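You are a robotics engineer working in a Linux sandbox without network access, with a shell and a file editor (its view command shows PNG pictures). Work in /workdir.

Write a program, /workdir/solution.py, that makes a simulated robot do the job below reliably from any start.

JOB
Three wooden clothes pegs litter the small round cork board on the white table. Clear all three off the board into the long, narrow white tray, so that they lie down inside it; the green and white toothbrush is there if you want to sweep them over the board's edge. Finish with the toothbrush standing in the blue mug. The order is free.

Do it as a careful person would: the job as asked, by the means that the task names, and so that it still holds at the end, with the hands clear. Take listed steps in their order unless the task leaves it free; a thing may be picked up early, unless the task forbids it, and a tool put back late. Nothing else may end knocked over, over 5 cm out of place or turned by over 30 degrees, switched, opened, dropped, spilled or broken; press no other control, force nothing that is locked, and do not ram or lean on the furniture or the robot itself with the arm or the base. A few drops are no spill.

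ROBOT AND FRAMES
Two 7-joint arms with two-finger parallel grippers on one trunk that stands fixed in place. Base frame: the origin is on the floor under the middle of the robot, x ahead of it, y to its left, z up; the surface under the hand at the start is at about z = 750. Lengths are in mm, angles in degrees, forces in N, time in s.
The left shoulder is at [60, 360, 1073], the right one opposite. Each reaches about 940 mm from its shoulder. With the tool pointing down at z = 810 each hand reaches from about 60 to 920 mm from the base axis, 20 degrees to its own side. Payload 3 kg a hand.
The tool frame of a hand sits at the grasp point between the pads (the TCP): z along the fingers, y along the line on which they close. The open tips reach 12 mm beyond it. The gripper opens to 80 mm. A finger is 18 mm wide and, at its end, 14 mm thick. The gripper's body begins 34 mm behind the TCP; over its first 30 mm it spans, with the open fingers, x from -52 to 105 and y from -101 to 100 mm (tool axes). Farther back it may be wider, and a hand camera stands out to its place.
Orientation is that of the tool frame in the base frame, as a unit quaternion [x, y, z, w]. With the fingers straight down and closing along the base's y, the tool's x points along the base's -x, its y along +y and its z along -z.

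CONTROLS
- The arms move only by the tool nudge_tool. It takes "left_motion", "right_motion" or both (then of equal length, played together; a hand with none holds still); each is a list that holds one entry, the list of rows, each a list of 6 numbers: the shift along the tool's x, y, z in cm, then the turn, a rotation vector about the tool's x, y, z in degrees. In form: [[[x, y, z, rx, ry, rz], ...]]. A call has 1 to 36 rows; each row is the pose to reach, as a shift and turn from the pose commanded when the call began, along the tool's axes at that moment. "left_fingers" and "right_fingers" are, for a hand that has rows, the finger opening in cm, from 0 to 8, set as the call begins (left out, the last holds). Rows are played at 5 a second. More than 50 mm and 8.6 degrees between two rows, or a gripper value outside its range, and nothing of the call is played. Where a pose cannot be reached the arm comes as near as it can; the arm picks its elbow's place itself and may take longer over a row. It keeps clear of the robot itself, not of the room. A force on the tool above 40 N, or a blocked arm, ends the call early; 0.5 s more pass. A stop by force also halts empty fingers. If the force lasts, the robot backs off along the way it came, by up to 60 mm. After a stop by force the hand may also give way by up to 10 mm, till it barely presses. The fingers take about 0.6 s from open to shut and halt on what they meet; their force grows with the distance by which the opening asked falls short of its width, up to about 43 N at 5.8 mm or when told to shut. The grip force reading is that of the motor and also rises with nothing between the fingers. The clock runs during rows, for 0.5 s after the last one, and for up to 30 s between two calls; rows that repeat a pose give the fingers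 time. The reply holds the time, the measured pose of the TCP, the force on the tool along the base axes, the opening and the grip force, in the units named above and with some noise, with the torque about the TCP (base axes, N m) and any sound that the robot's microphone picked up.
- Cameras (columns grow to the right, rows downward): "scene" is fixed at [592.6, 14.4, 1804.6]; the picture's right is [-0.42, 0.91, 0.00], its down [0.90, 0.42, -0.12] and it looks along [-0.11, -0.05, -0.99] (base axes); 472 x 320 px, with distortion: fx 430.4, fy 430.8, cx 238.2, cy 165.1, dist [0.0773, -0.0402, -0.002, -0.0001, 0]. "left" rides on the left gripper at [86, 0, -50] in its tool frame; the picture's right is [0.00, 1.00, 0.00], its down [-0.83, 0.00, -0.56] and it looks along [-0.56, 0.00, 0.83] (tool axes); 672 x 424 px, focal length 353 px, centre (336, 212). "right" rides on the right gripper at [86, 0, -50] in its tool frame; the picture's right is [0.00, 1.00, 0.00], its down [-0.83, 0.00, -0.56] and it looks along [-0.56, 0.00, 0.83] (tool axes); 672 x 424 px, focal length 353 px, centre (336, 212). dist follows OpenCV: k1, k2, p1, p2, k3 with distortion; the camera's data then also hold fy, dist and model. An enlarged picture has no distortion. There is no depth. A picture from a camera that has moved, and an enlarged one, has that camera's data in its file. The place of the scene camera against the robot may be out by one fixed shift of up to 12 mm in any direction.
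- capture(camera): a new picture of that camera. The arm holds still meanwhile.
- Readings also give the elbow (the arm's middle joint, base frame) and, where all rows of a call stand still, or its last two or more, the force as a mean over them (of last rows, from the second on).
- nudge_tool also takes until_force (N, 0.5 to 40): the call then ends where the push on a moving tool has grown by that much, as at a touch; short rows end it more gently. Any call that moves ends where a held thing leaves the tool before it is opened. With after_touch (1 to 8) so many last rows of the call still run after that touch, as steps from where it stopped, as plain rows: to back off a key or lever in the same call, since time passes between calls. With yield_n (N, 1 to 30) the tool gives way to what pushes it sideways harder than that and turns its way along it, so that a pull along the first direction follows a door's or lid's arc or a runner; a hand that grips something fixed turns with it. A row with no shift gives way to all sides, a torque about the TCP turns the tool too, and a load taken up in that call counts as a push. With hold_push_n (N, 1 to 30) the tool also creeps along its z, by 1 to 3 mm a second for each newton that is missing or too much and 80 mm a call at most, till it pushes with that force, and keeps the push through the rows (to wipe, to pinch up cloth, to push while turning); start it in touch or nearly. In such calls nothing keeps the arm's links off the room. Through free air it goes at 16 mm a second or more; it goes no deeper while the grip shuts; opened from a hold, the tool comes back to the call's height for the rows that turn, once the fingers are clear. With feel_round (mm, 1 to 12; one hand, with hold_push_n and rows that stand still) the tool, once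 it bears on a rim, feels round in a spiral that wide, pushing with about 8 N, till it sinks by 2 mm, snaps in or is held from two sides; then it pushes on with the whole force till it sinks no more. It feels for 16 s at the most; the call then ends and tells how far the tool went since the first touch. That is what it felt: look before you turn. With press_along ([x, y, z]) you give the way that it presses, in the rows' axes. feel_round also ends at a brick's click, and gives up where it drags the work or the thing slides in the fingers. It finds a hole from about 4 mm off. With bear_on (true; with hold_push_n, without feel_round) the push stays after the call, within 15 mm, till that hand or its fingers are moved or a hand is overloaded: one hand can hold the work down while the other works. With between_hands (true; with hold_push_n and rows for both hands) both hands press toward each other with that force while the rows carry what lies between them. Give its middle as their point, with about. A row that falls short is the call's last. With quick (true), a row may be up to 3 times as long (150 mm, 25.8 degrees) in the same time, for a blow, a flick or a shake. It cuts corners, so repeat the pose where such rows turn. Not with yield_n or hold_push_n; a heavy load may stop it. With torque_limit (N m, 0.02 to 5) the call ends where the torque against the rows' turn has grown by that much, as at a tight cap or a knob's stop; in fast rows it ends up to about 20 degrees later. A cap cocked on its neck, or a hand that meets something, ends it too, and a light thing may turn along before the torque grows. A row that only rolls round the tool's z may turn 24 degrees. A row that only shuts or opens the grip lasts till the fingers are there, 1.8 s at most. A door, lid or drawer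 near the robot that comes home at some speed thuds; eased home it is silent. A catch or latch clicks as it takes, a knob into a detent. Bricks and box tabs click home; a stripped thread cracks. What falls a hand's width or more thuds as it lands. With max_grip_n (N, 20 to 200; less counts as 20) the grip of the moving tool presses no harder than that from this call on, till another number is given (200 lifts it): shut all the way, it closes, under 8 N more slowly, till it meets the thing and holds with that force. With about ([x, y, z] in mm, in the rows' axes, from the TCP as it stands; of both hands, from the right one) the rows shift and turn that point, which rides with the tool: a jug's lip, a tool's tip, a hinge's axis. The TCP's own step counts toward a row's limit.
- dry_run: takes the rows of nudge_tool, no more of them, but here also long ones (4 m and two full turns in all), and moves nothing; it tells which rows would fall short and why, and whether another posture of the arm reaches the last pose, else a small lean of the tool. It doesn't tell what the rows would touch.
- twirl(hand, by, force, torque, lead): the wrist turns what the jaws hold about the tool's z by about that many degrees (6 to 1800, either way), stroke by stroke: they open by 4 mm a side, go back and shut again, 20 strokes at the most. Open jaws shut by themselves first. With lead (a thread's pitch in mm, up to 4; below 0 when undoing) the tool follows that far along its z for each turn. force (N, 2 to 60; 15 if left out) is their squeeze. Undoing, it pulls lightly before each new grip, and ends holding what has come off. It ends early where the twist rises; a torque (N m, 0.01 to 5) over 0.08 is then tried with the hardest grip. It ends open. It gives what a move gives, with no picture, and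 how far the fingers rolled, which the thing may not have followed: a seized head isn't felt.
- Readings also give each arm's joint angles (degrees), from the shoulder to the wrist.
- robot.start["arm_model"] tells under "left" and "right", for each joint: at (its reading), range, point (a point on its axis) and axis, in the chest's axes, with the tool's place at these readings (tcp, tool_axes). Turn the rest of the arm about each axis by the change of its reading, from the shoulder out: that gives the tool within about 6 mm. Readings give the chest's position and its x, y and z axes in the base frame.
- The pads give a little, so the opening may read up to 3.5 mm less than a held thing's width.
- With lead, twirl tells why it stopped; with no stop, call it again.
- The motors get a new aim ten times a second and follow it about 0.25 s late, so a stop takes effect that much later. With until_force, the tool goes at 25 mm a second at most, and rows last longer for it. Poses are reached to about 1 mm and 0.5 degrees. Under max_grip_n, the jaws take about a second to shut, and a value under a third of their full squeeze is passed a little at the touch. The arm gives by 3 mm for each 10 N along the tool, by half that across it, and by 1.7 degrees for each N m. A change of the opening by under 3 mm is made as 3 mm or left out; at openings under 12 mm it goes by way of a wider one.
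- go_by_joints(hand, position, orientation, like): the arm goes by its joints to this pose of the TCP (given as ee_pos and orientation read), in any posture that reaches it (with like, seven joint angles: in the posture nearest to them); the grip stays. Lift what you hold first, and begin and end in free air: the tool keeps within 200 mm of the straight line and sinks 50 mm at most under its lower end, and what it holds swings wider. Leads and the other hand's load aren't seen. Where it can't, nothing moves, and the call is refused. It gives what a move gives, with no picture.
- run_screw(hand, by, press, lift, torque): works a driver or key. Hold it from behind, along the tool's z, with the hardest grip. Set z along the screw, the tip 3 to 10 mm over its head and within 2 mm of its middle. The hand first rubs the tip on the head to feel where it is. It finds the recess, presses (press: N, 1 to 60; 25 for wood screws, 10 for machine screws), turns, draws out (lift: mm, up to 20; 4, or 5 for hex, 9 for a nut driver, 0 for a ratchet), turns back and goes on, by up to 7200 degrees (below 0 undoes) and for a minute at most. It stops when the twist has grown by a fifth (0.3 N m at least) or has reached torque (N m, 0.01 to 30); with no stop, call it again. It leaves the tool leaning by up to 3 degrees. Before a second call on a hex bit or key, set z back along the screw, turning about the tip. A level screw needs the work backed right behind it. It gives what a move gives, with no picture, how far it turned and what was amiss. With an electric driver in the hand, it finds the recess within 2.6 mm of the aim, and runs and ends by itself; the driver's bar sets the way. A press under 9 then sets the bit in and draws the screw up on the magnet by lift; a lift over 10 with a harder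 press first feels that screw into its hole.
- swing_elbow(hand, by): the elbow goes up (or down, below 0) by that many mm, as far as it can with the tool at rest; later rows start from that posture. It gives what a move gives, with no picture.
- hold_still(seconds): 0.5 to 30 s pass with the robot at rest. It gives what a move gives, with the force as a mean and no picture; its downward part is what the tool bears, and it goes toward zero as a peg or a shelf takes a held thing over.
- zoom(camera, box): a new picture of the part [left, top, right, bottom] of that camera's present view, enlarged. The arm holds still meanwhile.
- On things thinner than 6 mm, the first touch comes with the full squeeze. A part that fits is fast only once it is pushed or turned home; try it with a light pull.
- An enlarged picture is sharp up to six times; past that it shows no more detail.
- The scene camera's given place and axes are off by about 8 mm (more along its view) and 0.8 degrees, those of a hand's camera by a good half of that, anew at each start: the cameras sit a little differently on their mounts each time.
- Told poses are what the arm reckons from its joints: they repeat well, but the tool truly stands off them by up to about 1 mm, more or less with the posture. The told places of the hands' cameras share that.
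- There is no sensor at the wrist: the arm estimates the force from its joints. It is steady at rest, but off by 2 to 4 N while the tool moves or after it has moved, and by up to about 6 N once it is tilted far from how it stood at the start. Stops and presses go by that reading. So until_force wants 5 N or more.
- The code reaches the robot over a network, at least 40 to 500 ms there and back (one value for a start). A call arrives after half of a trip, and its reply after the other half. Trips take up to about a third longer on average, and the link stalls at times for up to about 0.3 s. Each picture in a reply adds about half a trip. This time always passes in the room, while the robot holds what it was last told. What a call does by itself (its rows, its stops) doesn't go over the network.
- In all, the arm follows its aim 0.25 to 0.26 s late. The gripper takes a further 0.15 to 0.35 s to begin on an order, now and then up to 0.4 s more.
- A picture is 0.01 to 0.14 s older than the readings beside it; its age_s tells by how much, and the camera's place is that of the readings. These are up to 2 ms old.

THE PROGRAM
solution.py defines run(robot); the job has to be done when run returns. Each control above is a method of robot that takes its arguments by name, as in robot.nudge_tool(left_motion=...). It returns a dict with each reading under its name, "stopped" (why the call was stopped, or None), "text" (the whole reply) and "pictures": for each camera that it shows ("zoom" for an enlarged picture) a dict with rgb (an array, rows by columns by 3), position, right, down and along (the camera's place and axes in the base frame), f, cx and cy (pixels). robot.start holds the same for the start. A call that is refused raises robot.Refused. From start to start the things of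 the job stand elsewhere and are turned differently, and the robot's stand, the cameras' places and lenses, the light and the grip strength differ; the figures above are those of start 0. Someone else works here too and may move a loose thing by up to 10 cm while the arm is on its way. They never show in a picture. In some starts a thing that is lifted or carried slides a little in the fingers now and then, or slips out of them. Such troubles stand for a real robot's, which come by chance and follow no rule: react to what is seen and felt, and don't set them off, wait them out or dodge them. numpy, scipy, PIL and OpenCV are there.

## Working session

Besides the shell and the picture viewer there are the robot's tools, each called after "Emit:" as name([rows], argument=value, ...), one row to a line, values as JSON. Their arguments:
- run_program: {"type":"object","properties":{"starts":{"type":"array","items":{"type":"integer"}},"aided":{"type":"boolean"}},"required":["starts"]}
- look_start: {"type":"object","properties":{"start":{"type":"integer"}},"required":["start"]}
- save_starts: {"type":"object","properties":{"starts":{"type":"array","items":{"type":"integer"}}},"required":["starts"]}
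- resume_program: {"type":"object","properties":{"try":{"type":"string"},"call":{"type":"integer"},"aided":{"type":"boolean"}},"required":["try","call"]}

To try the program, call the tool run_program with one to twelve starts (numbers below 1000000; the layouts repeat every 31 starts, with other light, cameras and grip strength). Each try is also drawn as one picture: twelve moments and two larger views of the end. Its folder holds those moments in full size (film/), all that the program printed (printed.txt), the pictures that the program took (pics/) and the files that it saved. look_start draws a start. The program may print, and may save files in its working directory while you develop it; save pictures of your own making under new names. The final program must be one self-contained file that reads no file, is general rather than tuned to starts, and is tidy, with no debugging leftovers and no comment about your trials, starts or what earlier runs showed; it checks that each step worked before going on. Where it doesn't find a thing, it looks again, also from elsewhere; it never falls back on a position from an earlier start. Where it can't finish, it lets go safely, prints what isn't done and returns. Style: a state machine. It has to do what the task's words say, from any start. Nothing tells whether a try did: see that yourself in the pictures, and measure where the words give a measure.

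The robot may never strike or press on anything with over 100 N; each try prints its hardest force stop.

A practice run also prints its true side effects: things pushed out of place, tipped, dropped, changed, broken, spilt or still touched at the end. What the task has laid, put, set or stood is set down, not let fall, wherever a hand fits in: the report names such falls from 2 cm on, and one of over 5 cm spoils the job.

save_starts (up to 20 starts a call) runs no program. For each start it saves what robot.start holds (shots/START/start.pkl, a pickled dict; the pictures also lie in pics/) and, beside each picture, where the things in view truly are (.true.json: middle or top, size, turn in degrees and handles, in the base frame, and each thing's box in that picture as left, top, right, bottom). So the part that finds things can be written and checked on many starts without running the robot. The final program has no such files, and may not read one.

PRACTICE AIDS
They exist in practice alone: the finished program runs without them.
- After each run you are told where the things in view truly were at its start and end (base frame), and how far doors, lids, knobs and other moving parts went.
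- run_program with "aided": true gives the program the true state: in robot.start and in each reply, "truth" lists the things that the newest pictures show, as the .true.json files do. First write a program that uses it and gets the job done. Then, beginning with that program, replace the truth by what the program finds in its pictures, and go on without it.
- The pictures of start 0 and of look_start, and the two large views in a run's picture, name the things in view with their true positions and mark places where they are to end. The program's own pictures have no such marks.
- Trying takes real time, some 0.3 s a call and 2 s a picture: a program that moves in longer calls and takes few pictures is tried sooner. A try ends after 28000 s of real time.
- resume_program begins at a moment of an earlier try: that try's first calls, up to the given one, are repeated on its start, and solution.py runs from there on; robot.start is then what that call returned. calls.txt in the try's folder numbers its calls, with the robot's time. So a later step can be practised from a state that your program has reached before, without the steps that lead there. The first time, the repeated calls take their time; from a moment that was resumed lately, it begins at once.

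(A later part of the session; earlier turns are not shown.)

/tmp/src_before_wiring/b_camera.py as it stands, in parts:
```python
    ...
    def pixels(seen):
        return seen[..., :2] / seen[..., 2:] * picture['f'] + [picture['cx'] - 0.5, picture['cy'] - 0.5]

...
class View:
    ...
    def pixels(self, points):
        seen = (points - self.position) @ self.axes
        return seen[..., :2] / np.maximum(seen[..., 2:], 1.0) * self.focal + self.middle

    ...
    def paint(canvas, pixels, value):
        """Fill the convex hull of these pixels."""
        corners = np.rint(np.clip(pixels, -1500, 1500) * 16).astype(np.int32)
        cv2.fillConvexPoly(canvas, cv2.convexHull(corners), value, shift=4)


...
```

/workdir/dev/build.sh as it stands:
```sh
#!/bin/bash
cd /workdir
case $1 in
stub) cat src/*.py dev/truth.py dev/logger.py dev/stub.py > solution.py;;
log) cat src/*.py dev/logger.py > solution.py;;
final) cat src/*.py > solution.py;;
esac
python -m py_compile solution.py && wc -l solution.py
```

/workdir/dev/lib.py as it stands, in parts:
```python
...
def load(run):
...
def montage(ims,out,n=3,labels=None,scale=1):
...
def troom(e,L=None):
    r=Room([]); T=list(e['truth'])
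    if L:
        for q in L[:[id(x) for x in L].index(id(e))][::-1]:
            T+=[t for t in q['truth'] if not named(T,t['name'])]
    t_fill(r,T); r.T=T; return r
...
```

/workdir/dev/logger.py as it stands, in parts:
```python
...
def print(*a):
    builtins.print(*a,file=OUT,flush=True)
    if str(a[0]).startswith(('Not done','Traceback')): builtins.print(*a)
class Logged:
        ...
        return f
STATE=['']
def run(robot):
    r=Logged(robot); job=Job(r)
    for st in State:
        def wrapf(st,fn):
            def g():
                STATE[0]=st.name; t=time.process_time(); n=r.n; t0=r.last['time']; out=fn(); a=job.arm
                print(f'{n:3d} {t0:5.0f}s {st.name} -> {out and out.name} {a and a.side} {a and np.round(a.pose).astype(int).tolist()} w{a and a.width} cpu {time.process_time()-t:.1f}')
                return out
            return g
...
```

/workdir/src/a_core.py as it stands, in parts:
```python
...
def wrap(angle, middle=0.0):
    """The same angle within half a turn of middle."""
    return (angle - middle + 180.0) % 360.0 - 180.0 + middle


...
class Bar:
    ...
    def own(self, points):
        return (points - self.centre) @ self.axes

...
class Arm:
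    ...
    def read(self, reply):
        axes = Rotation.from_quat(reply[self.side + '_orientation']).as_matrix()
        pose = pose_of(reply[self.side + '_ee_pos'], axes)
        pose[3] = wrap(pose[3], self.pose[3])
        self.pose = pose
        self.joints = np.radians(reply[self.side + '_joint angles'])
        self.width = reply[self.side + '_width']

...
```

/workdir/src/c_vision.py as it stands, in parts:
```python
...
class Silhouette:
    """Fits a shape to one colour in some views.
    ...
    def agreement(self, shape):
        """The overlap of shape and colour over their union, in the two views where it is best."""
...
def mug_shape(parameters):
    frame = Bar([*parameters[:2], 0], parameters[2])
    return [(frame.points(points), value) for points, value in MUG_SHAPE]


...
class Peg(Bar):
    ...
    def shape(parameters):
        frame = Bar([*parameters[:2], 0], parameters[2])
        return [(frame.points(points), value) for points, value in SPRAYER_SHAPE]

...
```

```bash
cd /workdir && python - <<'E'
p='dev/logger.py'; s=open(p).read()
s=s.replace("w{a and a.width} cpu {time.process_time()-t:.1f}')","w{a and a.width} cpu {time.process_time()-t:.1f}',NOTE(job,st))")
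s=s.replace("STATE=['']","""STATE=['']
def NOTE(job,st):
    r=job.room; I=lambda x: np.round(x).astype(int).tolist()
    if st.name=='SURVEY': return f'by {[I(s[:2]) for s in r.bystanders]} front {r.table_front} mug {r.mug and I([*r.mug.centre[:2],r.mug.handle_yaw])} tray {r.tray and I([*r.tray.centre[:2],r.tray.yaw])} brush {job.brush and I([*job.brush.centre,job.brush.yaw,job.brush.rise])}'
    if st.name=='LOOK_AT_PEGS': return f'tray {I([*r.tray.centre[:2],r.tray.yaw])} '+' '.join(f'{p.side}{I([*r.tray.own(p.centre),wrap(p.yaw-r.tray.yaw),p.rise])}' for p in r.pegs)+(f' {job.plan.hold.kind} fall {job.plan.fall:.0f}' if isinstance(job.plan,PegPlan) and not job.pegs_done else '')
    if st.name in('LOOK_AT_BRUSH','CHECK_MUG','LAY_BRUSH'): return f'brush {I([*job.brush.centre,job.brush.yaw,job.brush.rise])} done {job.brush_done}'
    if st.name=='CHOOSE_GRASP' and job.planner: return f'{job.planner.__name__} {I(job.plan.grasp) if hasattr(job.plan,"grasp") else ""}'
    if st.name in('LOOK_AT_MUG','CARRY_BRUSH'): return f'mug {I([*r.mug.centre[:2],r.mug.handle_yaw])} held {I([*job.held.centre,job.held.rise])}'
    return ''""")
s=s.replace("                print(f'{n:3d}","                if st.name!='CHOOSE_TASK': print(f'{n:3d}")
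s=s.replace("startswith(('Not done','Traceback'))","startswith(('Not done','Traceback','The robot'))")
open(p,'w').write(s)
E
dev/build.sh log
```

```text
1722 solution.py
```

Emit:
run_program(starts=[7,8,9,11,12,14,1,3], aided=true)

```text
start 7: the program ran to its end; ended at 253 s after 128 calls; force stops 0; side effects: none; picture: runs/010_start7/film.png
truly, at the start (base frame, mm): clothes peg middle [729.0, 42.0, 784.0], turned 119.0 degrees; drip tray middle [666.0, 106.0, 761.0], turned 120.0 degrees; clothes peg middle [680.0, 15.0, 784.0], turned 119.0 degrees; clothes peg middle [705.0, 28.0, 784.0], turned 119.0 degrees; old toothbrush middle [470.0, -299.0, 758.0], turned 132.0 degrees; mug middle [699.0, -219.0, 797.0], turned -80.0 degrees; spray bottle trigger middle [660.0, -358.0, 975.0], turned to -0.0 degrees (shut 0.0, open 20.0); blue cold water paddle middle [850.0, 348.0, 950.0], turned to -0.0 degrees (shut 0.0, open 20.0); spray bottle middle [695.0, -370.0, 885.0], turned -20.0 degrees; red hot water paddle middle [854.0, 450.0, 950.0], turned to -0.0 degrees (shut 0.0, open 20.0); measuring jug middle [700.0, -525.0, 822.0], turned -90.0 degrees
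truly, at the end (base frame, mm): clothes peg middle [667.0, 129.0, 758.0], turned 122.0 degrees; drip tray middle [666.0, 106.0, 761.0], turned 120.0 degrees; clothes peg middle [641.0, 112.0, 758.0], turned 120.0 degrees; clothes peg middle [654.0, 122.0, 758.0], turned 121.0 degrees; old toothbrush middle [713.0, -211.0, 837.0], turned -28.0 degrees; mug middle [699.0, -219.0, 797.0], turned -80.0 degrees; spray bottle trigger middle [660.0, -358.0, 975.0], turned to -0.0 degrees (shut 0.0, open 20.0); spray bottle middle [695.0, -370.0, 885.0], turned -20.0 degrees
truly, parts that move: spray bottle trigger turns from 0 (shut) to 20 (open) degrees: -0 at the start, -0 to -0 on the way, -0 at the end; blue cold water paddle turns from 0 (shut) to 20 (open) degrees: -0 at the start, -0 to -0 on the way, -0 at the end; red hot water paddle turns from 0 (shut) to 20 (open) degrees: -0 at the start, -0 to -0 on the way, -0 at the end

start 8: the program ran to its end; ended at 213 s after 151 calls; force stops 0; side effects: none; picture: runs/010_start8/film.png
truly, at the start (base frame, mm): clothes peg middle [626.0, 44.0, 784.0], turned 94.0 degrees; drip tray middle [596.0, 129.0, 761.0], turned 95.0 degrees; clothes peg middle [570.0, 40.0, 784.0], turned 94.0 degrees; clothes peg middle [598.0, 42.0, 784.0], turned 94.0 degrees; old toothbrush middle [309.0, -191.0, 758.0], turned 88.0 degrees; mug middle [667.0, -102.0, 797.0], turned 44.0 degrees; spray bottle trigger middle [580.0, -264.0, 975.0], turned to -0.0 degrees (shut 0.0, open 20.0); spray bottle middle [615.0, -276.0, 885.0], turned -20.0 degrees; blue cold water paddle middle [850.0, 348.0, 950.0], turned to -0.0 degrees (shut 0.0, open 20.0); red hot water paddle middle [854.0, 451.0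, 950.0], turned to -0.0 degrees (shut 0.0, open 20.0); measuring jug middle [620.0, -432.0, 822.0], turned -90.0 degrees; coaster middle [593.0, 39.0, 776.0], turned 94.0 degrees; water dispenser middle [990.0, 397.0, 942.0], turned -92.0 degrees
truly, at the end (base frame, mm): clothes peg middle [609.0, 142.0, 758.0], turned 95.0 degrees; drip tray middle [596.0, 130.0, 761.0], turned 95.0 degrees; clothes peg middle [577.0, 146.0, 758.0], turned 96.0 degrees; clothes peg middle [594.0, 144.0, 758.0], turned 96.0 degrees; old toothbrush middle [671.0, -126.0, 838.0], turned -29.0 degrees; mug middle [667.0, -102.0, 797.0], turned 44.0 degrees; spray bottle trigger middle [580.0, -264.0, 975.0], turned to -0.0 degrees (shut 0.0, open 20.0); spray bottle middle [615.0, -276.0, 885.0], turned -20.0 degrees; measuring jug middle [620.0, -432.0, 822.0], turned -90.0 degrees
truly, parts that move: spray bottle trigger turns from 0 (shut) to 20 (open) degrees: -0 at the start, -0 to -0 on the way, -0 at the end; blue cold water paddle turns from 0 (shut) to 20 (open) degrees: -0 at the start, -0 to -0 on the way, -0 at the end; red hot water paddle turns from 0 (shut) to 20 (open) degrees: -0 at the start, -0 to -0 on the way, -0 at the end

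start 9: the program ran to its end; ended at 555 s after 367 calls; force stops 0; side effects: none; picture: runs/010_start9/film.png
truly, at the start (base frame, mm): clothes peg middle [587.0, 103.0, 784.0], turned -130.0 degrees; drip tray middle [550.0, 22.0, 761.0], turned -129.0 degrees; clothes peg middle [630.0, 68.0, 784.0], turned -130.0 degrees; clothes peg middle [608.0, 85.0, 784.0], turned -130.0 degrees; old toothbrush middle [374.0, -208.0, 758.0], turned 172.0 degrees; mug middle [629.0, -198.0, 797.0], turned 115.0 degrees; spray bottle trigger middle [452.0, -408.0, 975.0], turned to -0.0 degrees (shut 0.0, open 20.0); spray bottle middle [487.0, -420.0, 885.0], turned -20.0 degrees; coaster middle [614.0, 83.0, 776.0], turned -130.0 degrees; blue cold water paddle middle [850.0, 298.0, 950.0], turned to -0.0 degrees (shut 0.0, open 20.0); measuring jug middle [492.0, -575.0, 822.0], turned -90.0 degrees; red hot water paddle middle [854.0, 400.0, 950.0], turned to -0.0 degrees (shut 0.0, open 20.0)
truly, at the end (base frame, mm): clothes peg middle [521.0, 2.0, 758.0], turned -120.0 degrees; drip tray middle [550.0, 21.0, 761.0], turned -129.0 degrees; clothes peg middle [552.0, -6.0, 758.0], turned -128.0 degrees; clothes peg middle [539.0, 0.0, 758.0], turned -126.0 degrees; old toothbrush middle [642.0, -195.0, 838.0], turned 75.0 degrees; mug middle [629.0, -198.0, 797.0], turned 115.0 degrees; spray bottle trigger middle [452.0, -408.0, 975.0], turned to -0.0 degrees (shut 0.0, open 20.0); spray bottle middle [487.0, -420.0, 885.0], turned -20.0 degrees; measuring jug middle [492.0, -575.0, 822.0], turned -90.0 degrees; blue cold water paddle middle [850.0, 298.0, 950.0], turned to -0.0 degrees (shut 0.0, open 20.0)
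truly, parts that move: spray bottle trigger turns from 0 (shut) to 20 (open) degrees: -0 at the start, -0 to -0 on the way, -0 at the end; blue cold water paddle turns from 0 (shut) to 20 (open) degrees: -0 at the start, -0 to -0 on the way, -0 at the end; red hot water paddle turns from 0 (shut) to 20 (open) degrees: -0 at the start, -0 to -0 on the way, -0 at the end

start 11: the program ran to its end; ended at 419 s after 263 calls; force stops 0; side effects: none; picture: runs/010_start11/film.png
truly, at the start (base frame, mm): clothes peg middle [614.0, 109.0, 784.0], turned -115.0 degrees; drip tray middle [598.0, 20.0, 761.0], turned -114.0 degrees; clothes peg middle [665.0, 85.0, 784.0], turned -115.0 degrees; clothes peg middle [639.0, 97.0, 784.0], turned -115.0 degrees; old toothbrush middle [507.0, -347.0, 758.0], turned 64.0 degrees; mug middle [657.0, -207.0, 797.0], turned -112.0 degrees; spray bottle trigger middle [630.0, -350.0, 975.0], turned to -0.0 degrees (shut 0.0, open 20.0); spray bottle middle [665.0, -362.0, 885.0], turned -20.0 degrees; coaster middle [646.0, 96.0, 776.0], turned -115.0 degrees; measuring jug middle [670.0, -517.0, 822.0], turned -90.0 degrees
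truly, at the end (base frame, mm): clothes peg middle [578.0, 10.0, 758.0], turned -110.0 degrees; drip tray middle [598.0, 20.0, 761.0], turned -114.0 degrees; clothes peg middle [608.0, -3.0, 758.0], turned -114.0 degrees; clothes peg middle [594.0, 7.0, 758.0], turned -114.0 degrees; old toothbrush middle [680.0, -202.0, 837.0], turned -31.0 degrees; mug middle [657.0, -207.0, 797.0], turned -112.0 degrees; spray bottle trigger middle [630.0, -350.0, 975.0], turned to -0.0 degrees (shut 0.0, open 20.0); spray bottle middle [665.0, -362.0, 885.0], turned -20.0 degrees; measuring jug middle [670.0, -517.0, 822.0], turned -90.0 degrees
truly, parts that move: spray bottle trigger turns from 0 (shut) to 20 (open) degrees: -0 at the start, -0 to -0 on the way, -0 at the end; blue cold water paddle turns from 0 (shut) to 20 (open) degrees: -0 at the start, -0 to -0 on the way, -0 at the end; red hot water paddle turns from 0 (shut) to 20 (open) degrees: -0 at the start, -0 to -0 on the way, -0 at the end

start 12: the program ran to its end; ended at 1670 s after 864 calls; force stops 0; side effects: none; picture: runs/010_start12/film.png
truly, at the start (base frame, mm): clothes peg middle [486.0, 104.0, 784.0], turned -16.0 degrees; drip tray middle [576.0, 102.0, 761.0], turned -15.0 degrees; clothes peg middle [502.0, 158.0, 784.0], turned -16.0 degrees; clothes peg middle [494.0, 131.0, 784.0], turned -16.0 degrees; old toothbrush middle [447.0, -310.0, 758.0], turned -93.0 degrees; mug middle [670.0, -218.0, 797.0], turned 84.0 degrees; spray bottle trigger middle [641.0, -358.0, 975.0], turned to -0.0 degrees (shut 0.0, open 20.0); blue cold water paddle middle [850.0, 348.0, 950.0], turned to -0.0 degrees (shut 0.0, open 20.0); red hot water paddle middle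 [854.0, 450.0, 950.0], turned to -0.0 degrees (shut 0.0, open 20.0); dry dropping middle [711.0, 328.0, 752.0], turned -35.0 degrees; spray bottle middle [676.0, -370.0, 885.0], turned -20.0 degrees; coaster middle [493.0, 137.0, 776.0], turned -16.0 degrees; water dispenser middle [990.0, 397.0, 942.0], turned -92.0 degrees
truly, at the end (base frame, mm): clothes peg middle [589.0, 85.0, 758.0], turned -13.0 degrees; drip tray middle [575.0, 102.0, 761.0], turned -15.0 degrees; clothes peg middle [597.0, 115.0, 758.0], turned -15.0 degrees; clothes peg middle [596.0, 98.0, 758.0], turned -13.0 degrees; old toothbrush middle [458.0, -41.0, 758.0], turned -30.0 degrees; mug middle [670.0, -218.0, 797.0], turned 84.0 degrees; spray bottle trigger middle [641.0, -358.0, 975.0], turned to -0.0 degrees (shut 0.0, open 20.0); spray bottle middle [676.0, -370.0, 885.0], turned -20.0 degrees; measuring jug middle [681.0, -525.0, 822.0], turned -90.0 degrees
truly, parts that move: spray bottle trigger turns from 0 (shut) to 20 (open) degrees: -0 at the start, -0 to -0 on the way, -0 at the end; blue cold water paddle turns from 0 (shut) to 20 (open) degrees: -0 at the start, -0 to -0 on the way, -0 at the end; red hot water paddle turns from 0 (shut) to 20 (open) degrees: -0 at the start, -0 to -0 on the way, -0 at the end
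Not done: the toothbrush was not seen standing in the mug.

start 14: the program ran to its end; ended at 348 s after 219 calls; force stops 0; side effects: none; picture: runs/010_start14/film.png
truly, at the start (base frame, mm): clothes peg middle [666.0, -25.0, 784.0], turned 92.0 degrees; drip tray middle [640.0, 61.0, 761.0], turned 93.0 degrees; clothes peg middle [611.0, -26.0, 784.0], turned 92.0 degrees; clothes peg middle [639.0, -25.0, 784.0], turned 92.0 degrees; old toothbrush middle [455.0, -310.0, 758.0], turned -112.0 degrees; mug middle [662.0, -219.0, 797.0], turned -143.0 degrees; spray bottle trigger middle [618.0, -358.0, 975.0], turned to -0.0 degrees (shut 0.0, open 20.0); spray bottle middle [653.0, -370.0, 885.0], turned -20.0 degrees; coaster middle [633.0, -28.0, 776.0], turned 91.0 degrees; measuring jug middle [657.0, -525.0, 822.0], turned -90.0 degrees; blue cold water paddle middle [850.0, 348.0, 950.0], turned to -0.0 degrees (shut 0.0, open 20.0)
truly, at the end (base frame, mm): clothes peg middle [654.0, 81.0, 758.0], turned -87.0 degrees; drip tray middle [641.0, 63.0, 761.0], turned 92.0 degrees; clothes peg middle [621.0, 83.0, 758.0], turned 93.0 degrees; clothes peg middle [639.0, 84.0, 758.0], turned 93.0 degrees; old toothbrush middle [675.0, -228.0, 837.0], turned -91.0 degrees; mug middle [662.0, -219.0, 797.0], turned -143.0 degrees; spray bottle trigger middle [618.0, -358.0, 975.0], turned to -0.0 degrees (shut 0.0, open 20.0); spray bottle middle [653.0, -370.0, 885.0], turned -20.0 degrees; measuring jug middle [657.0, -525.0, 822.0], turned -90.0 degrees
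truly, parts that move: spray bottle trigger turns from 0 (shut) to 20 (open) degrees: -0 at the start, -0 to -0 on the way, -0 at the end; blue cold water paddle turns from 0 (shut) to 20 (open) degrees: -0 at the start, -0 to -0 on the way, -0 at the end; red hot water paddle turns from 0 (shut) to 20 (open) degrees: -0 at the start, -0 to -0 on the way, -0 at the end

start 1: the program ran to its end; ended at 1355 s after 820 calls; force stops 1, the hardest at 40 N; side effects: none; picture: runs/010_start1/film.png
truly, at the start (base frame, mm): clothes peg middle [532.0, 187.0, 784.0], turned -93.0 degrees; drip tray middle [552.0, 100.0, 761.0], turned -92.0 degrees; clothes peg middle [588.0, 184.0, 784.0], turned -93.0 degrees; clothes peg middle [560.0, 186.0, 784.0], turned -93.0 degrees; old toothbrush middle [435.0, -134.0, 758.0], turned -41.0 degrees; mug middle [658.0, 38.0, 797.0], turned 86.0 degrees; spray bottle trigger middle [580.0, -206.0, 975.0], turned to -0.0 degrees (shut 0.0, open 20.0); spray bottle middle [615.0, -218.0, 885.0], turned -20.0 degrees; blue cold water paddle middle [850.0, 348.0, 950.0], turned to -0.0 degrees (shut 0.0, open 20.0); coaster middle [566.0, 188.0, 776.0], turned -93.0 degrees; measuring jug middle [620.0, -373.0, 822.0], turned -90.0 degrees; red hot water paddle middle [854.0, 450.0, 950.0], turned to -0.0 degrees (shut 0.0, open 20.0)
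truly, at the end (base frame, mm): clothes peg middle [538.0, 89.0, 758.0], turned -92.0 degrees; drip tray middle [552.0, 99.0, 761.0], turned -92.0 degrees; clothes peg middle [569.0, 82.0, 758.0], turned -92.0 degrees; clothes peg middle [553.0, 86.0, 758.0], turned -93.0 degrees; old toothbrush middle [357.0, -1.0, 758.0], turned -62.0 degrees; mug middle [658.0, 38.0, 797.0], turned 86.0 degrees; spray bottle trigger middle [580.0, -206.0, 975.0], turned to -0.0 degrees (shut 0.0, open 20.0); spray bottle middle [615.0, -218.0, 885.0], turned -20.0 degrees; measuring jug middle [620.0, -373.0, 822.0], turned -90.0 degrees; coaster middle [567.0, 194.0, 776.0], turned -91.0 degrees
truly, parts that move: spray bottle trigger turns from 0 (shut) to 20 (open) degrees: -0 at the start, -0 to -0 on the way, -0 at the end; blue cold water paddle turns from 0 (shut) to 20 (open) degrees: -0 at the start, -0 to -0 on the way, -0 at the end; red hot water paddle turns from 0 (shut) to 20 (open) degrees: -0 at the start, -0 to -0 on the way, -0 at the end
Not done: the toothbrush was not seen standing in the mug.

start 3: the program ran to its end; ended at 1141 s after 777 calls; force stops 1, the hardest at 40 N; side effects: none; picture: runs/010_start3/film.png
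truly, at the start (base frame, mm): clothes peg middle [682.0, 270.0, 784.0], turned -148.0 degrees; drip tray middle [621.0, 204.0, 761.0], turned -147.0 degrees; clothes peg middle [711.0, 223.0, 784.0], turned -148.0 degrees; clothes peg middle [696.0, 246.0, 784.0], turned -148.0 degrees; old toothbrush middle [457.0, -43.0, 758.0], turned 31.0 degrees; mug middle [698.0, -19.0, 797.0], turned -5.0 degrees; spray bottle trigger middle [630.0, -155.0, 975.0], turned to -0.0 degrees (shut 0.0, open 20.0); spray bottle middle [665.0, -167.0, 885.0], turned -20.0 degrees; measuring jug middle [670.0, -322.0, 822.0], turned -90.0 degrees; coaster middle [702.0, 243.0, 776.0], turned -148.0 degrees; blue cold water paddle middle [900.0, 398.0, 950.0], turned to -0.0 degrees (shut 0.0, open 20.0)
truly, at the end (base frame, mm): clothes peg middle [593.0, 198.0, 758.0], turned -143.0 degrees; drip tray middle [620.0, 203.0, 761.0], turned -147.0 degrees; clothes peg middle [616.0, 178.0, 758.0], turned -147.0 degrees; clothes peg middle [605.0, 188.0, 758.0], turned -145.0 degrees; old toothbrush middle [446.0, -40.0, 758.0], turned 30.0 degrees; mug middle [698.0, -19.0, 797.0], turned -5.0 degrees; spray bottle trigger middle [630.0, -155.0, 975.0], turned to -0.0 degrees (shut 0.0, open 20.0); measuring jug middle [670.0, -322.0, 822.0], turned -90.0 degrees; spray bottle middle [665.0, -167.0, 885.0], turned -20.0 degrees
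truly, parts that move: spray bottle trigger turns from 0 (shut) to 20 (open) degrees: -0 at the start, -0 to -0 on the way, -0 at the end; blue cold water paddle turns from 0 (shut) to 20 (open) degrees: -0 at the start, -0 to -0 on the way, -0 at the end; red hot water paddle turns from 0 (shut) to 20 (open) degrees: -0 at the start, -0 to -0 on the way, -0 at the end
Not done: the toothbrush was not seen standing in the mug.
```

```bash
cd /workdir/runs && for s in 7 8 9; do echo "== $s"; cut -c1-230 010_start$s/trace.txt | head -48; done; for s in 12 1 3; do echo "== $s"; grep -v PEG 010_start$s/trace.txt | cut -c1-200 | head -16; done
```

```text
== 7
  0     0s SURVEY -> CHOOSE_TASK left [480, 339, 1181, 0, 0, 0] w79.9 cpu 2.5 by [[600, -1130], [696, -371], [700, -508], [993, 400], [843, 400]] front 300.0 mug [697, -199, 280] tray [665, 108, 120] brush [470, -297, 754, 133, 0]
 21    32s LOOK_AT_PEGS -> PICK_PEG left [671, 19, 930, 30, 5, 0] w79.9 cpu 2.8 tray [666, 106, 120] 0[-86, 5, 784, -1, 0] 0[-85, 33, 784, -1, 0] 0[-86, -22, 784, -1, 0] (90, 0, 0, 0) fall 0
 27    40s PICK_PEG -> PLACE_PEG left [680, 15, 793, -151, 0, 0] w71.5 cpu 0.1 
 34    57s PLACE_PEG -> CHOOSE_TASK left [640, 112, 812, -150, 0, 0] w77.6 cpu 0.1 
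 41    75s LOOK_AT_PEGS -> PICK_PEG left [671, 17, 930, 30, 5, 0] w77.6 cpu 2.6 tray [665, 107, 120] 0[18, 19, 758, 0, 0] 0[-87, -22, 784, -1, 0] 0[-87, 6, 784, -1, 0] (90, 0, 0, 0) fall 0
 48    87s PICK_PEG -> PLACE_PEG left [704, 29, 793, -151, 0, 0] w71.5 cpu 0.1 
 55   104s PLACE_PEG -> CHOOSE_TASK left [654, 121, 812, -150, 0, 0] w77.6 cpu 0.1 
 62   123s LOOK_AT_PEGS -> PICK_PEG left [670, 17, 930, 30, 5, 0] w77.6 cpu 2.7 tray [665, 106, 120] 0[18, 19, 758, 0, 0] 0[19, 3, 758, 0, 0] 0[-87, -22, 784, -1, 0] (90, 0, 0, 0) fall 8
 69   135s PICK_PEG -> PLACE_PEG left [729, 43, 793, -151, 0, 0] w71.5 cpu 0.1 
 76   152s PLACE_PEG -> CHOOSE_TASK left [667, 128, 820, -148, 0, 0] w77.6 cpu 0.0 
 83   166s LOOK_AT_PEGS -> CHOOSE_TASK left [671, 17, 930, 30, 5, 0] w77.6 cpu 2.0 tray [665, 106, 120] 0[18, 19, 758, 0, 0] 0[19, 2, 758, 0, 0] 0[19, -12, 758, 2, 0]
 90   178s LOOK_AT_BRUSH -> CHOOSE_GRASP right [482, -256, 949, 7, 5, 0] w79.9 cpu 0.4 brush [471, -299, 754, 132, 0] done False
 97   190s CHOOSE_GRASP -> PICK_BRUSH right [482, -256, 949, 7, 5, 0] w79.9 cpu 0.4 plan_brush [455, -281, 766, 132, 28, 0]
 97   190s PICK_BRUSH -> LOOK_AT_MUG right [455, -281, 792, 132, 28, 0] w8.3 cpu 0.1 
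106   209s LOOK_AT_MUG -> CARRY_BRUSH right [705, -106, 1000, -30, 0, 0] w8.3 cpu 0.6 mug [696, -200, 280] held [16, 0, 21, -27]
110   218s CARRY_BRUSH -> STAND_BRUSH right [720, -213, 978, -30, -37, 0] w8.1 cpu 0.4 mug [696, -200, 280] held [16, 0, 21, -27]
113   222s STAND_BRUSH -> CHECK_MUG right [683, -192, 925, -30, -37, 0] w26.1 cpu 0.1 
121   241s CHECK_MUG -> CHOOSE_TASK right [716, -246, 1039, 14, 5, 0] w79.9 cpu 0.6 brush [709, -210, 843, -45, 71] done True
127   249s FINISH -> None right [480, -339, 1180, 0, 0, 0] w79.9 cpu 0.0 
== 8
  0     0s SURVEY -> CHOOSE_TASK left [480, 340, 1180, 0, 0, 0] w80.0 cpu 2.7 by [[600, -1132], [614, -276], [620, -416], [993, 402], [843, 402]] front 300.0 mug [652, -114, 44] tray [594, 130, 95] brush [308, -263, 754, -91, 0]
 21    24s LOOK_AT_PEGS -> PICK_PEG left [616, 52, 923, 5, 25, 0] w80.0 cpu 2.8 tray [597, 129, 95] 0[-87, -21, 784, -1, 0] 0[-87, 7, 784, -1, 0] 0[-86, 34, 784, -1, 0] (90, 0, 0, 0) fall 0
 27    30s PICK_PEG -> PLACE_PEG left [570, 40, 792, 4, 0, 0] w71.4 cpu 0.1 
 33    40s PLACE_PEG -> CHOOSE_TASK left [576, 145, 809, 6, 0, 0] w77.4 cpu 0.1 
 40    54s LOOK_AT_PEGS -> PICK_PEG left [618, 51, 922, 6, 25, 0] w77.4 cpu 2.5 tray [597, 130, 96] 0[17, 18, 758, 0, 0] 0[-90, -21, 784, -1, 0] 0[-89, 7, 784, -1, 0] (90, 0, 0, 0) fall 0
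 46    59s PICK_PEG -> PLACE_PEG left [598, 42, 793, 4, 0, 0] w71.5 cpu 0.1 
 52    69s PLACE_PEG -> CHOOSE_TASK left [594, 145, 814, 6, 0, 0] w77.4 cpu 0.1 
 59    84s LOOK_AT_PEGS -> PICK_PEG left [618, 52, 923, 5, 25, 0] w77.4 cpu 2.6 tray [597, 131, 95] 0[14, 1, 758, 1, 0] 0[17, 18, 758, 1, 0] 0[-91, -22, 784, 0, 0] (90, 0, 0, 0) fall 8
 65    88s PICK_PEG -> PLACE_PEG left [626, 42, 793, 5, 0, 0] w71.4 cpu 0.1 
 71    98s PLACE_PEG -> CHOOSE_TASK left [608, 142, 821, 5, 0, 0] w77.4 cpu 0.0 
 78   108s LOOK_AT_PEGS -> CHOOSE_TASK left [619, 51, 923, 6, 25, 0] w77.4 cpu 1.9 tray [597, 131, 95] 0[17, 18, 758, 1, 0] 0[14, 1, 758, 1, 0] 0[10, -14, 758, 0, 0]
 84   113s LOOK_AT_BRUSH -> CHOOSE_GRASP right [356, -171, 945, 25, 25, 0] w80.0 cpu 0.3 brush [308, -191, 754, 88, 0] done False
 91   123s CHOOSE_GRASP -> PICK_BRUSH right [356, -171, 945, 25, 25, 0] w80.0 cpu 1.0 plan_brush [309, -167, 766, 88, 28, 0]
 91   123s PICK_BRUSH -> LOOK_AT_MUG right [310, -167, 791, 88, 28, 0] w8.2 cpu 0.1 
  !! call 101 LOOK_AT_MUG stopped in row 6 (right hand): the held thing left the tool; the commanded pose is now the measured one [427.8, -131.2, 852.3] [-0.8, 0.0, 0.5] 0.0
100   136s LOOK_AT_MUG -> CHECK_MUG right [427, -131, 898, 111, 20, 0] w26.0 cpu 0.7 mug [652, -114, 44] held [16, 0, 21, -28]
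103   143s CHECK_MUG -> CHOOSE_TASK right [678, -159, 1040, 22, 5, 0] w79.8 cpu 0.4 brush [436, -152, 754, 111, 0] done False
109   150s LOOK_AT_PEGS -> CHOOSE_TASK right [614, 151, 930, 5, 5, 0] w79.8 cpu 2.1 tray [595, 129, 95] 0[18, 18, 758, 0, 0] 0[11, -13, 758, 0, 0] 0[15, 2, 758, 0, 0]
115   156s LOOK_AT_BRUSH -> CHOOSE_GRASP right [417, -234, 948, 27, 5, 0] w79.8 cpu 0.4 brush [401, -154, 754, 99, 0] done False
121   164s CHOOSE_GRASP -> PICK_BRUSH right [417, -234, 948, 27, 5, 0] w79.8 cpu 0.4 plan_brush [397, -130, 766, 99, 28, 0]
121   164s PICK_BRUSH -> LOOK_AT_MUG right [398, -130, 790, 99, 28, 0] w8.2 cpu 0.1 
130   178s LOOK_AT_MUG -> CARRY_BRUSH right [660, -20, 1001, -30, 0, 0] w8.1 cpu 0.6 mug [653, -114, 45] held [17, 0, 21, -28]
133   184s CARRY_BRUSH -> STAND_BRUSH right [676, -127, 978, -30, -36, 0] w8.1 cpu 0.4 mug [653, -114, 45] held [17, 0, 21, -27]
136   188s STAND_BRUSH -> CHECK_MUG right [640, -107, 927, -30, -37, 0] w26.1 cpu 0.1 
144   204s CHECK_MUG -> CHOOSE_TASK right [680, -158, 1039, 23, 5, 0] w79.9 cpu 0.5 brush [665, -126, 840, -48, 71] done True
150   210s FINISH -> None right [479, -340, 1178, 0, 0, 0] w79.9 cpu 0.0 
== 9
  0     0s SURVEY -> CHOOSE_TASK left [480, 340, 1181, 0, 0, 0] w80.0 cpu 2.5 by [[600, -1182], [487, -423], [492, -561], [989, 348], [839, 348]] front 300.0 mug [635, -215, 114] tray [547, 21, 232] brush [373, -209, 754, 173, 0]
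 21    24s LOOK_AT_PEGS -> PICK_PEG left [599, -44, 923, -39, 25, 0] w80.0 cpu 2.7 tray [548, 21, 232] 0[-88, -20, 784, -2, 0] 0[-87, 8, 784, -1, 0] 0[-86, 36, 784, -1, 0] (90, 0, 0, 0) fall 0
 27    31s PICK_PEG -> PLACE_PEG left [628, 67, 794, -40, 0, 0] w71.5 cpu 0.1 
 33    42s PLACE_PEG -> CHOOSE_TASK left [552, -4, 813, -38, 0, 0] w77.5 cpu 0.1 
 40    56s LOOK_AT_PEGS -> PICK_PEG left [614, 70, 923, -38, 25, 0] w77.5 cpu 2.5 tray [547, 22, 232] 0[19, 19, 758, 0, 0] 0[-88, -20, 784, -2, 0] 0[-87, 8, 784, -1, 0] (90, 0, 0, 0) fall 0
 46    61s PICK_PEG -> PLACE_PEG left [607, 85, 793, -39, 0, 0] w71.5 cpu 0.1 
 52    70s PLACE_PEG -> CHOOSE_TASK left [537, 3, 813, -36, 0, 0] w77.5 cpu 0.1 
 59    85s LOOK_AT_PEGS -> PICK_PEG left [614, 70, 922, -38, 25, 0] w77.5 cpu 2.4 tray [548, 22, 232] 0[19, 20, 758, 1, 0] 0[23, 4, 758, 2, 0] 0[-87, -20, 784, -1, 0] (90, 0, 0, 0) fall 3
 65    90s PICK_PEG -> PLACE_PEG left [586, 103, 793, -39, 0, 0] w71.5 cpu 0.1 
 71    98s PLACE_PEG -> CHOOSE_TASK left [520, 1, 821, -30, 0, 0] w77.5 cpu 0.1 
 82   114s LOOK_AT_PEGS -> CHOOSE_TASK left [615, 71, 922, -39, 25, 0] w77.5 cpu 1.9 tray [548, 21, 231] 0[19, 20, 758, 1, 0] 0[33, -10, 758, 8, 0] 0[23, 5, 758, 2, 0]
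 88   120s LOOK_AT_BRUSH -> CHOOSE_GRASP right [436, -135, 943, 24, 25, 0] w80.0 cpu 0.3 brush [374, -209, 754, 172, 0] done False
 95   133s CHOOSE_GRASP -> PICK_BRUSH right [436, -135, 943, 24, 25, 0] w80.0 cpu 0.4 plan_brush [350, -205, 766, 172, 28, 0]
 95   133s PICK_BRUSH -> LOOK_AT_MUG right [350, -206, 792, 172, 28, 0] w8.1 cpu 0.1 
  !! call 105 LOOK_AT_MUG stopped in row 13 (right hand): the held thing left the tool; the commanded pose is now the measured one [481.4, -223.3, 935.1] [-0.7, -0.2, -0.5] 0.0
104   148s LOOK_AT_MUG -> CHECK_MUG right [481, -224, 980, 105, 9, 0] w26.0 cpu 0.3 mug [635, -215, 114] held [16, 0, 21, -28]
107   155s CHECK_MUG -> CHOOSE_TASK right [630, -166, 1039, 14, 5, 0] w79.6 cpu 0.4 brush [487, -242, 754, 105, 0] done False
113   163s LOOK_AT_PEGS -> CHOOSE_TASK right [661, 34, 923, -39, 25, 0] w79.6 cpu 2.0 tray [550, 21, 231] 0[19, 19, 758, 1, 0] 0[33, -10, 758, 8, 0] 0[23, 5, 758, 2, 0]
119   170s LOOK_AT_BRUSH -> CHOOSE_GRASP right [576, -286, 944, 14, 25, 0] w79.6 cpu 0.4 brush [461, -199, 754, 109, 0] done False
125   178s CHOOSE_GRASP -> PICK_BRUSH right [576, -286, 944, 14, 25, 0] w79.6 cpu 0.3 plan_brush [453, -176, 766, 109, 28, 0]
125   178s PICK_BRUSH -> LOOK_AT_MUG right [452, -177, 791, 109, 28, 0] w8.1 cpu 0.1 
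134   192s LOOK_AT_MUG -> CARRY_BRUSH right [544, -232, 1001, 75, 0, 0] w8.1 cpu 0.5 mug [637, -215, 116] held [16, -1, 21, -27]
137   196s CARRY_BRUSH -> STAND_BRUSH right [643, -190, 982, 75, -43, 0] w8.1 cpu 0.4 mug [637, -215, 116] held [17, 0, 21, -27]
140   200s STAND_BRUSH -> LOOK_AT_MUG right [644, -191, 981, 75, -43, 0] w8.1 cpu 0.0 
144   207s LOOK_AT_MUG -> CARRY_BRUSH right [545, -232, 1002, 75, 0, 0] w8.1 cpu 0.5 mug [637, -216, 116] held [16, 0, 21, -27]
147   210s CARRY_BRUSH -> STAND_BRUSH right [643, -191, 981, 75, -43, 0] w8.1 cpu 0.4 mug [637, -216, 116] held [17, 0, 21, -27]
150   214s STAND_BRUSH -> LOOK_AT_MUG right [643, -190, 981, 75, -43, 0] w8.1 cpu 0.0 
154   221s LOOK_AT_MUG -> CARRY_BRUSH right [545, -233, 1001, 75, 0, 1] w8.1 cpu 0.5 mug [637, -215, 116] held [16, 0, 21, -27]
157   224s CARRY_BRUSH -> STAND_BRUSH right [644, -190, 981, 75, -43, 0] w8.1 cpu 0.4 mug [637, -215, 116] held [16, 0, 21, -27]
160   228s STAND_BRUSH -> LOOK_AT_MUG right [643, -191, 980, 75, -43, 0] w8.3 cpu 0.1 
164   235s LOOK_AT_MUG -> CARRY_BRUSH right [545, -232, 1001, 75, 0, 0] w8.3 cpu 0.5 mug [637, -216, 116] held [18, -1, 22, -27]
167   238s CARRY_BRUSH -> STAND_BRUSH right [644, -190, 982, 75, -44, 0] w8.3 cpu 0.4 mug [637, -216, 116] held [18, 0, 22, -26]
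170   242s STAND_BRUSH -> LOOK_AT_MUG right [643, -190, 983, 75, -44, 0] w8.3 cpu 0.1 
174   249s LOOK_AT_MUG -> CARRY_BRUSH right [546, -232, 1000, 75, 0, 0] w8.3 cpu 0.6 mug [637, -216, 116] held [18, 0, 22, -26]
177   252s CARRY_BRUSH -> STAND_BRUSH right [643, -190, 983, 75, -44, 0] w8.3 cpu 0.4 mug [637, -216, 116] held [18, -1, 22, -26]
180   256s STAND_BRUSH -> LOOK_AT_MUG right [644, -190, 982, 75, -43, 0] w8.3 cpu 0.0 
184   263s LOOK_AT_MUG -> CARRY_BRUSH right [545, -232, 1002, 75, 0, 0] w8.3 cpu 0.5 mug [637, -216, 116] held [18, 0, 22, -26]
187   266s CARRY_BRUSH -> LAY_BRUSH right [545, -232, 1002, 75, 0, 0] w8.3 cpu 0.0 mug [637, -216, 116] held [18, 0, 22, -26]
187   266s LAY_BRUSH -> CHOOSE_TASK right [433, 200, 811, 1, 26, 0] w39.8 cpu 0.2 brush [408, 199, 755, 0, 0] done False
192   279s LOOK_AT_BRUSH -> CHOOSE_GRASP left [386, 147, 945, -26, 25, 0] w77.5 cpu 0.7 brush [404, 199, 754, 0, 0] done False
199   289s CHOOSE_GRASP -> PICK_BRUSH left [386, 147, 945, -26, 25, 0] w77.5 cpu 0.4 plan_brush [428, 199, 766, 0, 28, 0]
199   289s PICK_BRUSH -> LOOK_AT_MUG left [428, 200, 792, 0, 28, 0] w8.3 cpu 0.1 
208   301s LOOK_AT_MUG -> CARRY_BRUSH left [577, -116, 990, -105, -15, 0] w8.3 cpu 0.6 mug [636, -214, 115] held [16, -1, 21, -27]
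211   308s CARRY_BRUSH -> STAND_BRUSH left [631, -238, 980, -105, -43, 0] w8.3 cpu 0.4 mug [636, -214, 115] held [16, -1, 21, -27]
214   311s STAND_BRUSH -> LOOK_AT_MUG left [630, -238, 980, -105, -43, 0] w8.3 cpu 0.1 
218   318s LOOK_AT_MUG -> CARRY_BRUSH left [574, -116, 991, -105, -15, 0] w8.3 cpu 0.6 mug [636, -214, 116] held [15, -1, 21, -27]
221   322s CARRY_BRUSH -> STAND_BRUSH left [630, -239, 979, -105, -43, 0] w8.3 cpu 0.4 mug [636, -214, 116] held [16, -1, 21, -27]
224   326s STAND_BRUSH -> LOOK_AT_MUG left [630, -238, 980, -105, -43, 0] w8.3 cpu 0.1 
== 12
  0     0s SURVEY -> CHOOSE_TASK left [480, 340, 1181, 0, 0, 0] w79.9 cpu 2.6 by [[600, -1134], [676, -372], [680, -510], [995, 400], [845, 400]] front 300.0 mug [667, -236, 84] tray [577, 101, 345] b
 84   151s LOOK_AT_BRUSH -> CHOOSE_GRASP right [447, -248, 949, 9, 5, 0] w79.9 cpu 0.3 brush [446, -310, 754, -93, 0] done False
 91   165s CHOOSE_GRASP -> PICK_BRUSH right [447, -248, 949, 9, 5, 0] w79.9 cpu 0.6 plan_brush [445, -334, 766, -93, 28, 0]
 91   165s PICK_BRUSH -> LOOK_AT_MUG right [445, -334, 791, -93, 28, 0] w7.8 cpu 0.1 
100   184s LOOK_AT_MUG -> CARRY_BRUSH right [659, -143, 1000, 210, 0, 0] w8.1 cpu 0.9 mug [669, -235, 85] held [17, 0, 21, -27]
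104   199s CARRY_BRUSH -> STAND_BRUSH right [645, -248, 978, 210, -37, 0] w8.1 cpu 0.5 mug [669, -235, 85] held [17, 0, 21, -26]
107   204s STAND_BRUSH -> LOOK_AT_MUG right [645, -249, 978, 210, -37, 0] w7.8 cpu 0.1 
111   213s LOOK_AT_MUG -> CARRY_BRUSH right [661, -142, 1001, 210, 0, 0] w7.8 cpu 0.7 mug [669, -235, 85] held [17, 0, 21, -26]
114   217s CARRY_BRUSH -> STAND_BRUSH right [646, -248, 977, 210, -38, 0] w7.8 cpu 0.5 mug [669, -235, 85] held [17, 0, 21, -26]
117   222s STAND_BRUSH -> LOOK_AT_MUG right [645, -248, 978, 210, -38, 0] w7.8 cpu 0.1 
121   231s LOOK_AT_MUG -> CARRY_BRUSH right [660, -142, 1001, 210, 0, 0] w7.8 cpu 0.6 mug [669, -235, 86] held [17, 0, 21, -26]
124   235s CARRY_BRUSH -> STAND_BRUSH right [645, -248, 978, 210, -38, 0] w7.8 cpu 0.5 mug [669, -235, 86] held [17, 0, 21, -26]
127   240s STAND_BRUSH -> LOOK_AT_MUG right [646, -249, 978, 210, -38, 0] w7.8 cpu 0.1 
131   249s LOOK_AT_MUG -> CARRY_BRUSH right [661, -142, 1001, 210, 0, 0] w7.8 cpu 0.6 mug [668, -235, 85] held [17, 0, 21, -26]
134   253s CARRY_BRUSH -> STAND_BRUSH right [645, -248, 977, 210, -37, 0] w7.8 cpu 0.6 mug [668, -235, 85] held [17, 0, 21, -26]
137   258s STAND_BRUSH -> LOOK_AT_MUG right [646, -249, 977, 210, -38, 0] w7.8 cpu 0.1 
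== 1
  0     0s SURVEY -> CHOOSE_TASK left [480, 341, 1181, 0, 0, 0] w80.0 cpu 2.8 by [[600, -1130], [614, -218], [618, -358], [989, 400], [839, 400]] front 296.0 mug [656, 20, 85] tray [550, 100, 268] bru
 84   120s LOOK_AT_BRUSH -> CHOOSE_GRASP left [353, -112, 949, -53, 5, 0] w77.4 cpu 0.3 brush [435, -134, 754, -41, 0] done False
 90   129s CHOOSE_GRASP -> PICK_BRUSH right [479, -340, 1179, 0, 0, 0] w80.0 cpu 0.5 plan_shift [427, -127, 763, 139, 0, 0]
 91   133s PICK_BRUSH -> LAY_BRUSH right [427, -128, 788, 139, 0, 0] w12.2 cpu 0.1 
100   150s LAY_BRUSH -> CHOOSE_TASK right [354, 9, 809, 120, 0, 0] w39.7 cpu 0.2 brush [359, 1, 756, -60, 0] done False
105   161s LOOK_AT_BRUSH -> CHOOSE_GRASP left [324, -31, 946, -50, 25, 0] w77.4 cpu 0.3 brush [357, 4, 754, -60, 0] done False
112   171s CHOOSE_GRASP -> PICK_BRUSH left [324, -31, 946, -50, 25, 0] w77.4 cpu 0.4 plan_brush [369, -17, 766, -60, 28, 0]
112   171s PICK_BRUSH -> LOOK_AT_MUG left [370, -17, 791, -60, 28, 0] w8.0 cpu 0.1 
121   183s LOOK_AT_MUG -> CARRY_BRUSH left [748, 13, 1002, -120, 0, 0] w8.0 cpu 0.5 mug [657, 21, 86] held [16, -1, 21, -27]
124   189s CARRY_BRUSH -> STAND_BRUSH left [665, -5, 977, -75, -37, 0] w8.0 cpu 0.4 mug [657, 21, 86] held [16, -1, 21, -26]
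127   194s STAND_BRUSH -> LOOK_AT_MUG left [665, -4, 977, -75, -37, 0] w8.0 cpu 0.1 
131   201s LOOK_AT_MUG -> CARRY_BRUSH left [728, 81, 1000, -75, 0, 0] w8.0 cpu 0.5 mug [657, 21, 87] held [16, 0, 20, -26]
134   204s CARRY_BRUSH -> STAND_BRUSH left [640, 3, 980, -135, -44, 0] w8.0 cpu 0.4 mug [657, 21, 87] held [16, -1, 21, -27]
137   210s STAND_BRUSH -> LOOK_AT_MUG left [639, 3, 980, -135, -44, 0] w8.0 cpu 0.0 
141   217s LOOK_AT_MUG -> CARRY_BRUSH left [751, 13, 1001, -121, 0, 0] w8.0 cpu 0.5 mug [657, 21, 86] held [16, -1, 21, -27]
144   221s CARRY_BRUSH -> STAND_BRUSH left [645, -2, 980, -120, -43, 0] w8.0 cpu 0.4 mug [657, 21, 86] held [16, -1, 21, -27]
== 3
  0     0s SURVEY -> CHOOSE_TASK left [480, 340, 1180, 0, 0, 0] w80.0 cpu 2.8 by [[600, -1084], [666, -169], [672, -306], [1041, 446], [891, 446]] front 350.0 mug [680, -18, -6] tray [621, 203, 213] b
 86   129s LOOK_AT_BRUSH -> CHOOSE_GRASP right [475, 36, 945, 38, 25, 0] w80.0 cpu 0.3 brush [458, -43, 754, 31, 0] done False
 93   140s CHOOSE_GRASP -> PICK_BRUSH right [475, 36, 945, 38, 25, 0] w80.0 cpu 0.4 plan_brush [479, -30, 766, 31, 28, 0]
 93   140s PICK_BRUSH -> CHOOSE_TASK right [479, -30, 826, 31, 28, 0] w40.0 cpu 0.1 
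 96   143s LOOK_AT_BRUSH -> CHOOSE_TASK right [473, 36, 944, 39, 25, 0] w80.0 cpu 0.3 brush [450, 22, 754, 35, 0] done False
102   148s LOOK_AT_BRUSH -> CHOOSE_GRASP right [414, 60, 945, 45, 25, 0] w80.0 cpu 0.3 brush [450, 21, 754, 36, 0] done False
108   152s CHOOSE_GRASP -> PICK_BRUSH right [414, 60, 945, 45, 25, 0] w80.0 cpu 0.4 plan_brush [469, 35, 766, 36, 28, 0]
108   152s PICK_BRUSH -> LOOK_AT_MUG right [469, 36, 791, 35, 28, 0] w7.9 cpu 0.1 
117   164s LOOK_AT_MUG -> CARRY_BRUSH right [663, 74, 1001, -15, 0, 0] w7.9 cpu 0.6 mug [680, -18, 355] held [18, 0, 21, -26]
120   168s CARRY_BRUSH -> STAND_BRUSH right [705, -25, 982, -15, -44, 0] w7.9 cpu 0.4 mug [680, -18, 355] held [19, 0, 22, -26]
123   172s STAND_BRUSH -> LOOK_AT_MUG right [706, -25, 982, -15, -44, 0] w7.9 cpu 0.1 
127   179s LOOK_AT_MUG -> CARRY_BRUSH right [663, 75, 1000, -14, 0, 0] w7.9 cpu 0.5 mug [681, -17, 354] held [19, 1, 21, -26]
130   182s CARRY_BRUSH -> STAND_BRUSH right [705, -24, 983, -15, -44, 0] w7.9 cpu 0.4 mug [681, -17, 354] held [19, 0, 22, -26]
133   186s STAND_BRUSH -> LOOK_AT_MUG right [707, -25, 982, -15, -44, 0] w7.9 cpu 0.1 
137   192s LOOK_AT_MUG -> CARRY_BRUSH right [663, 75, 1001, -15, 0, 0] w7.9 cpu 0.5 mug [680, -17, 355] held [19, 0, 21, -25]
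140   196s CARRY_BRUSH -> STAND_BRUSH right [705, -24, 983, -15, -44, 0] w7.9 cpu 0.4 mug [680, -17, 355] held [19, 1, 21, -25]
```

```bash
cd /workdir/dev && cat > v11.py <<'E'
from lib import *
ims=[];lab=[]
for s in (7,8,9,11,12,14,1,3):
    L=load(f'010_start{s}'); E=[e for e in L if e['tag']=='STAND_BRUSH']
    for e in E[:1]:
        r=troom(e,L); m=r.mug; v=e['view']; sh=mug_shape([*m.centre[:2],m.handle_yaw]); im=v.rgb.copy()*1.2
        can=np.zeros(im.shape[:2],np.uint8)
        for pts,val in sh: v.paint(can,v.pixels(pts),val)
        im[cv2.morphologyEx(can,cv2.MORPH_GRADIENT,np.ones((3,3)))>0]=(255,0,0)
        ims.append(im); lab.append(f"{s} n{len(E)} {Silhouette([v],'blue','green').agreement(sh):.2f} z{e['pose'][2]:.0f}")
montage(ims,'a.png',4,lab,0.7)
E
python v11.py
```

```text
bash:  3898 Killed                     python v11.py
```

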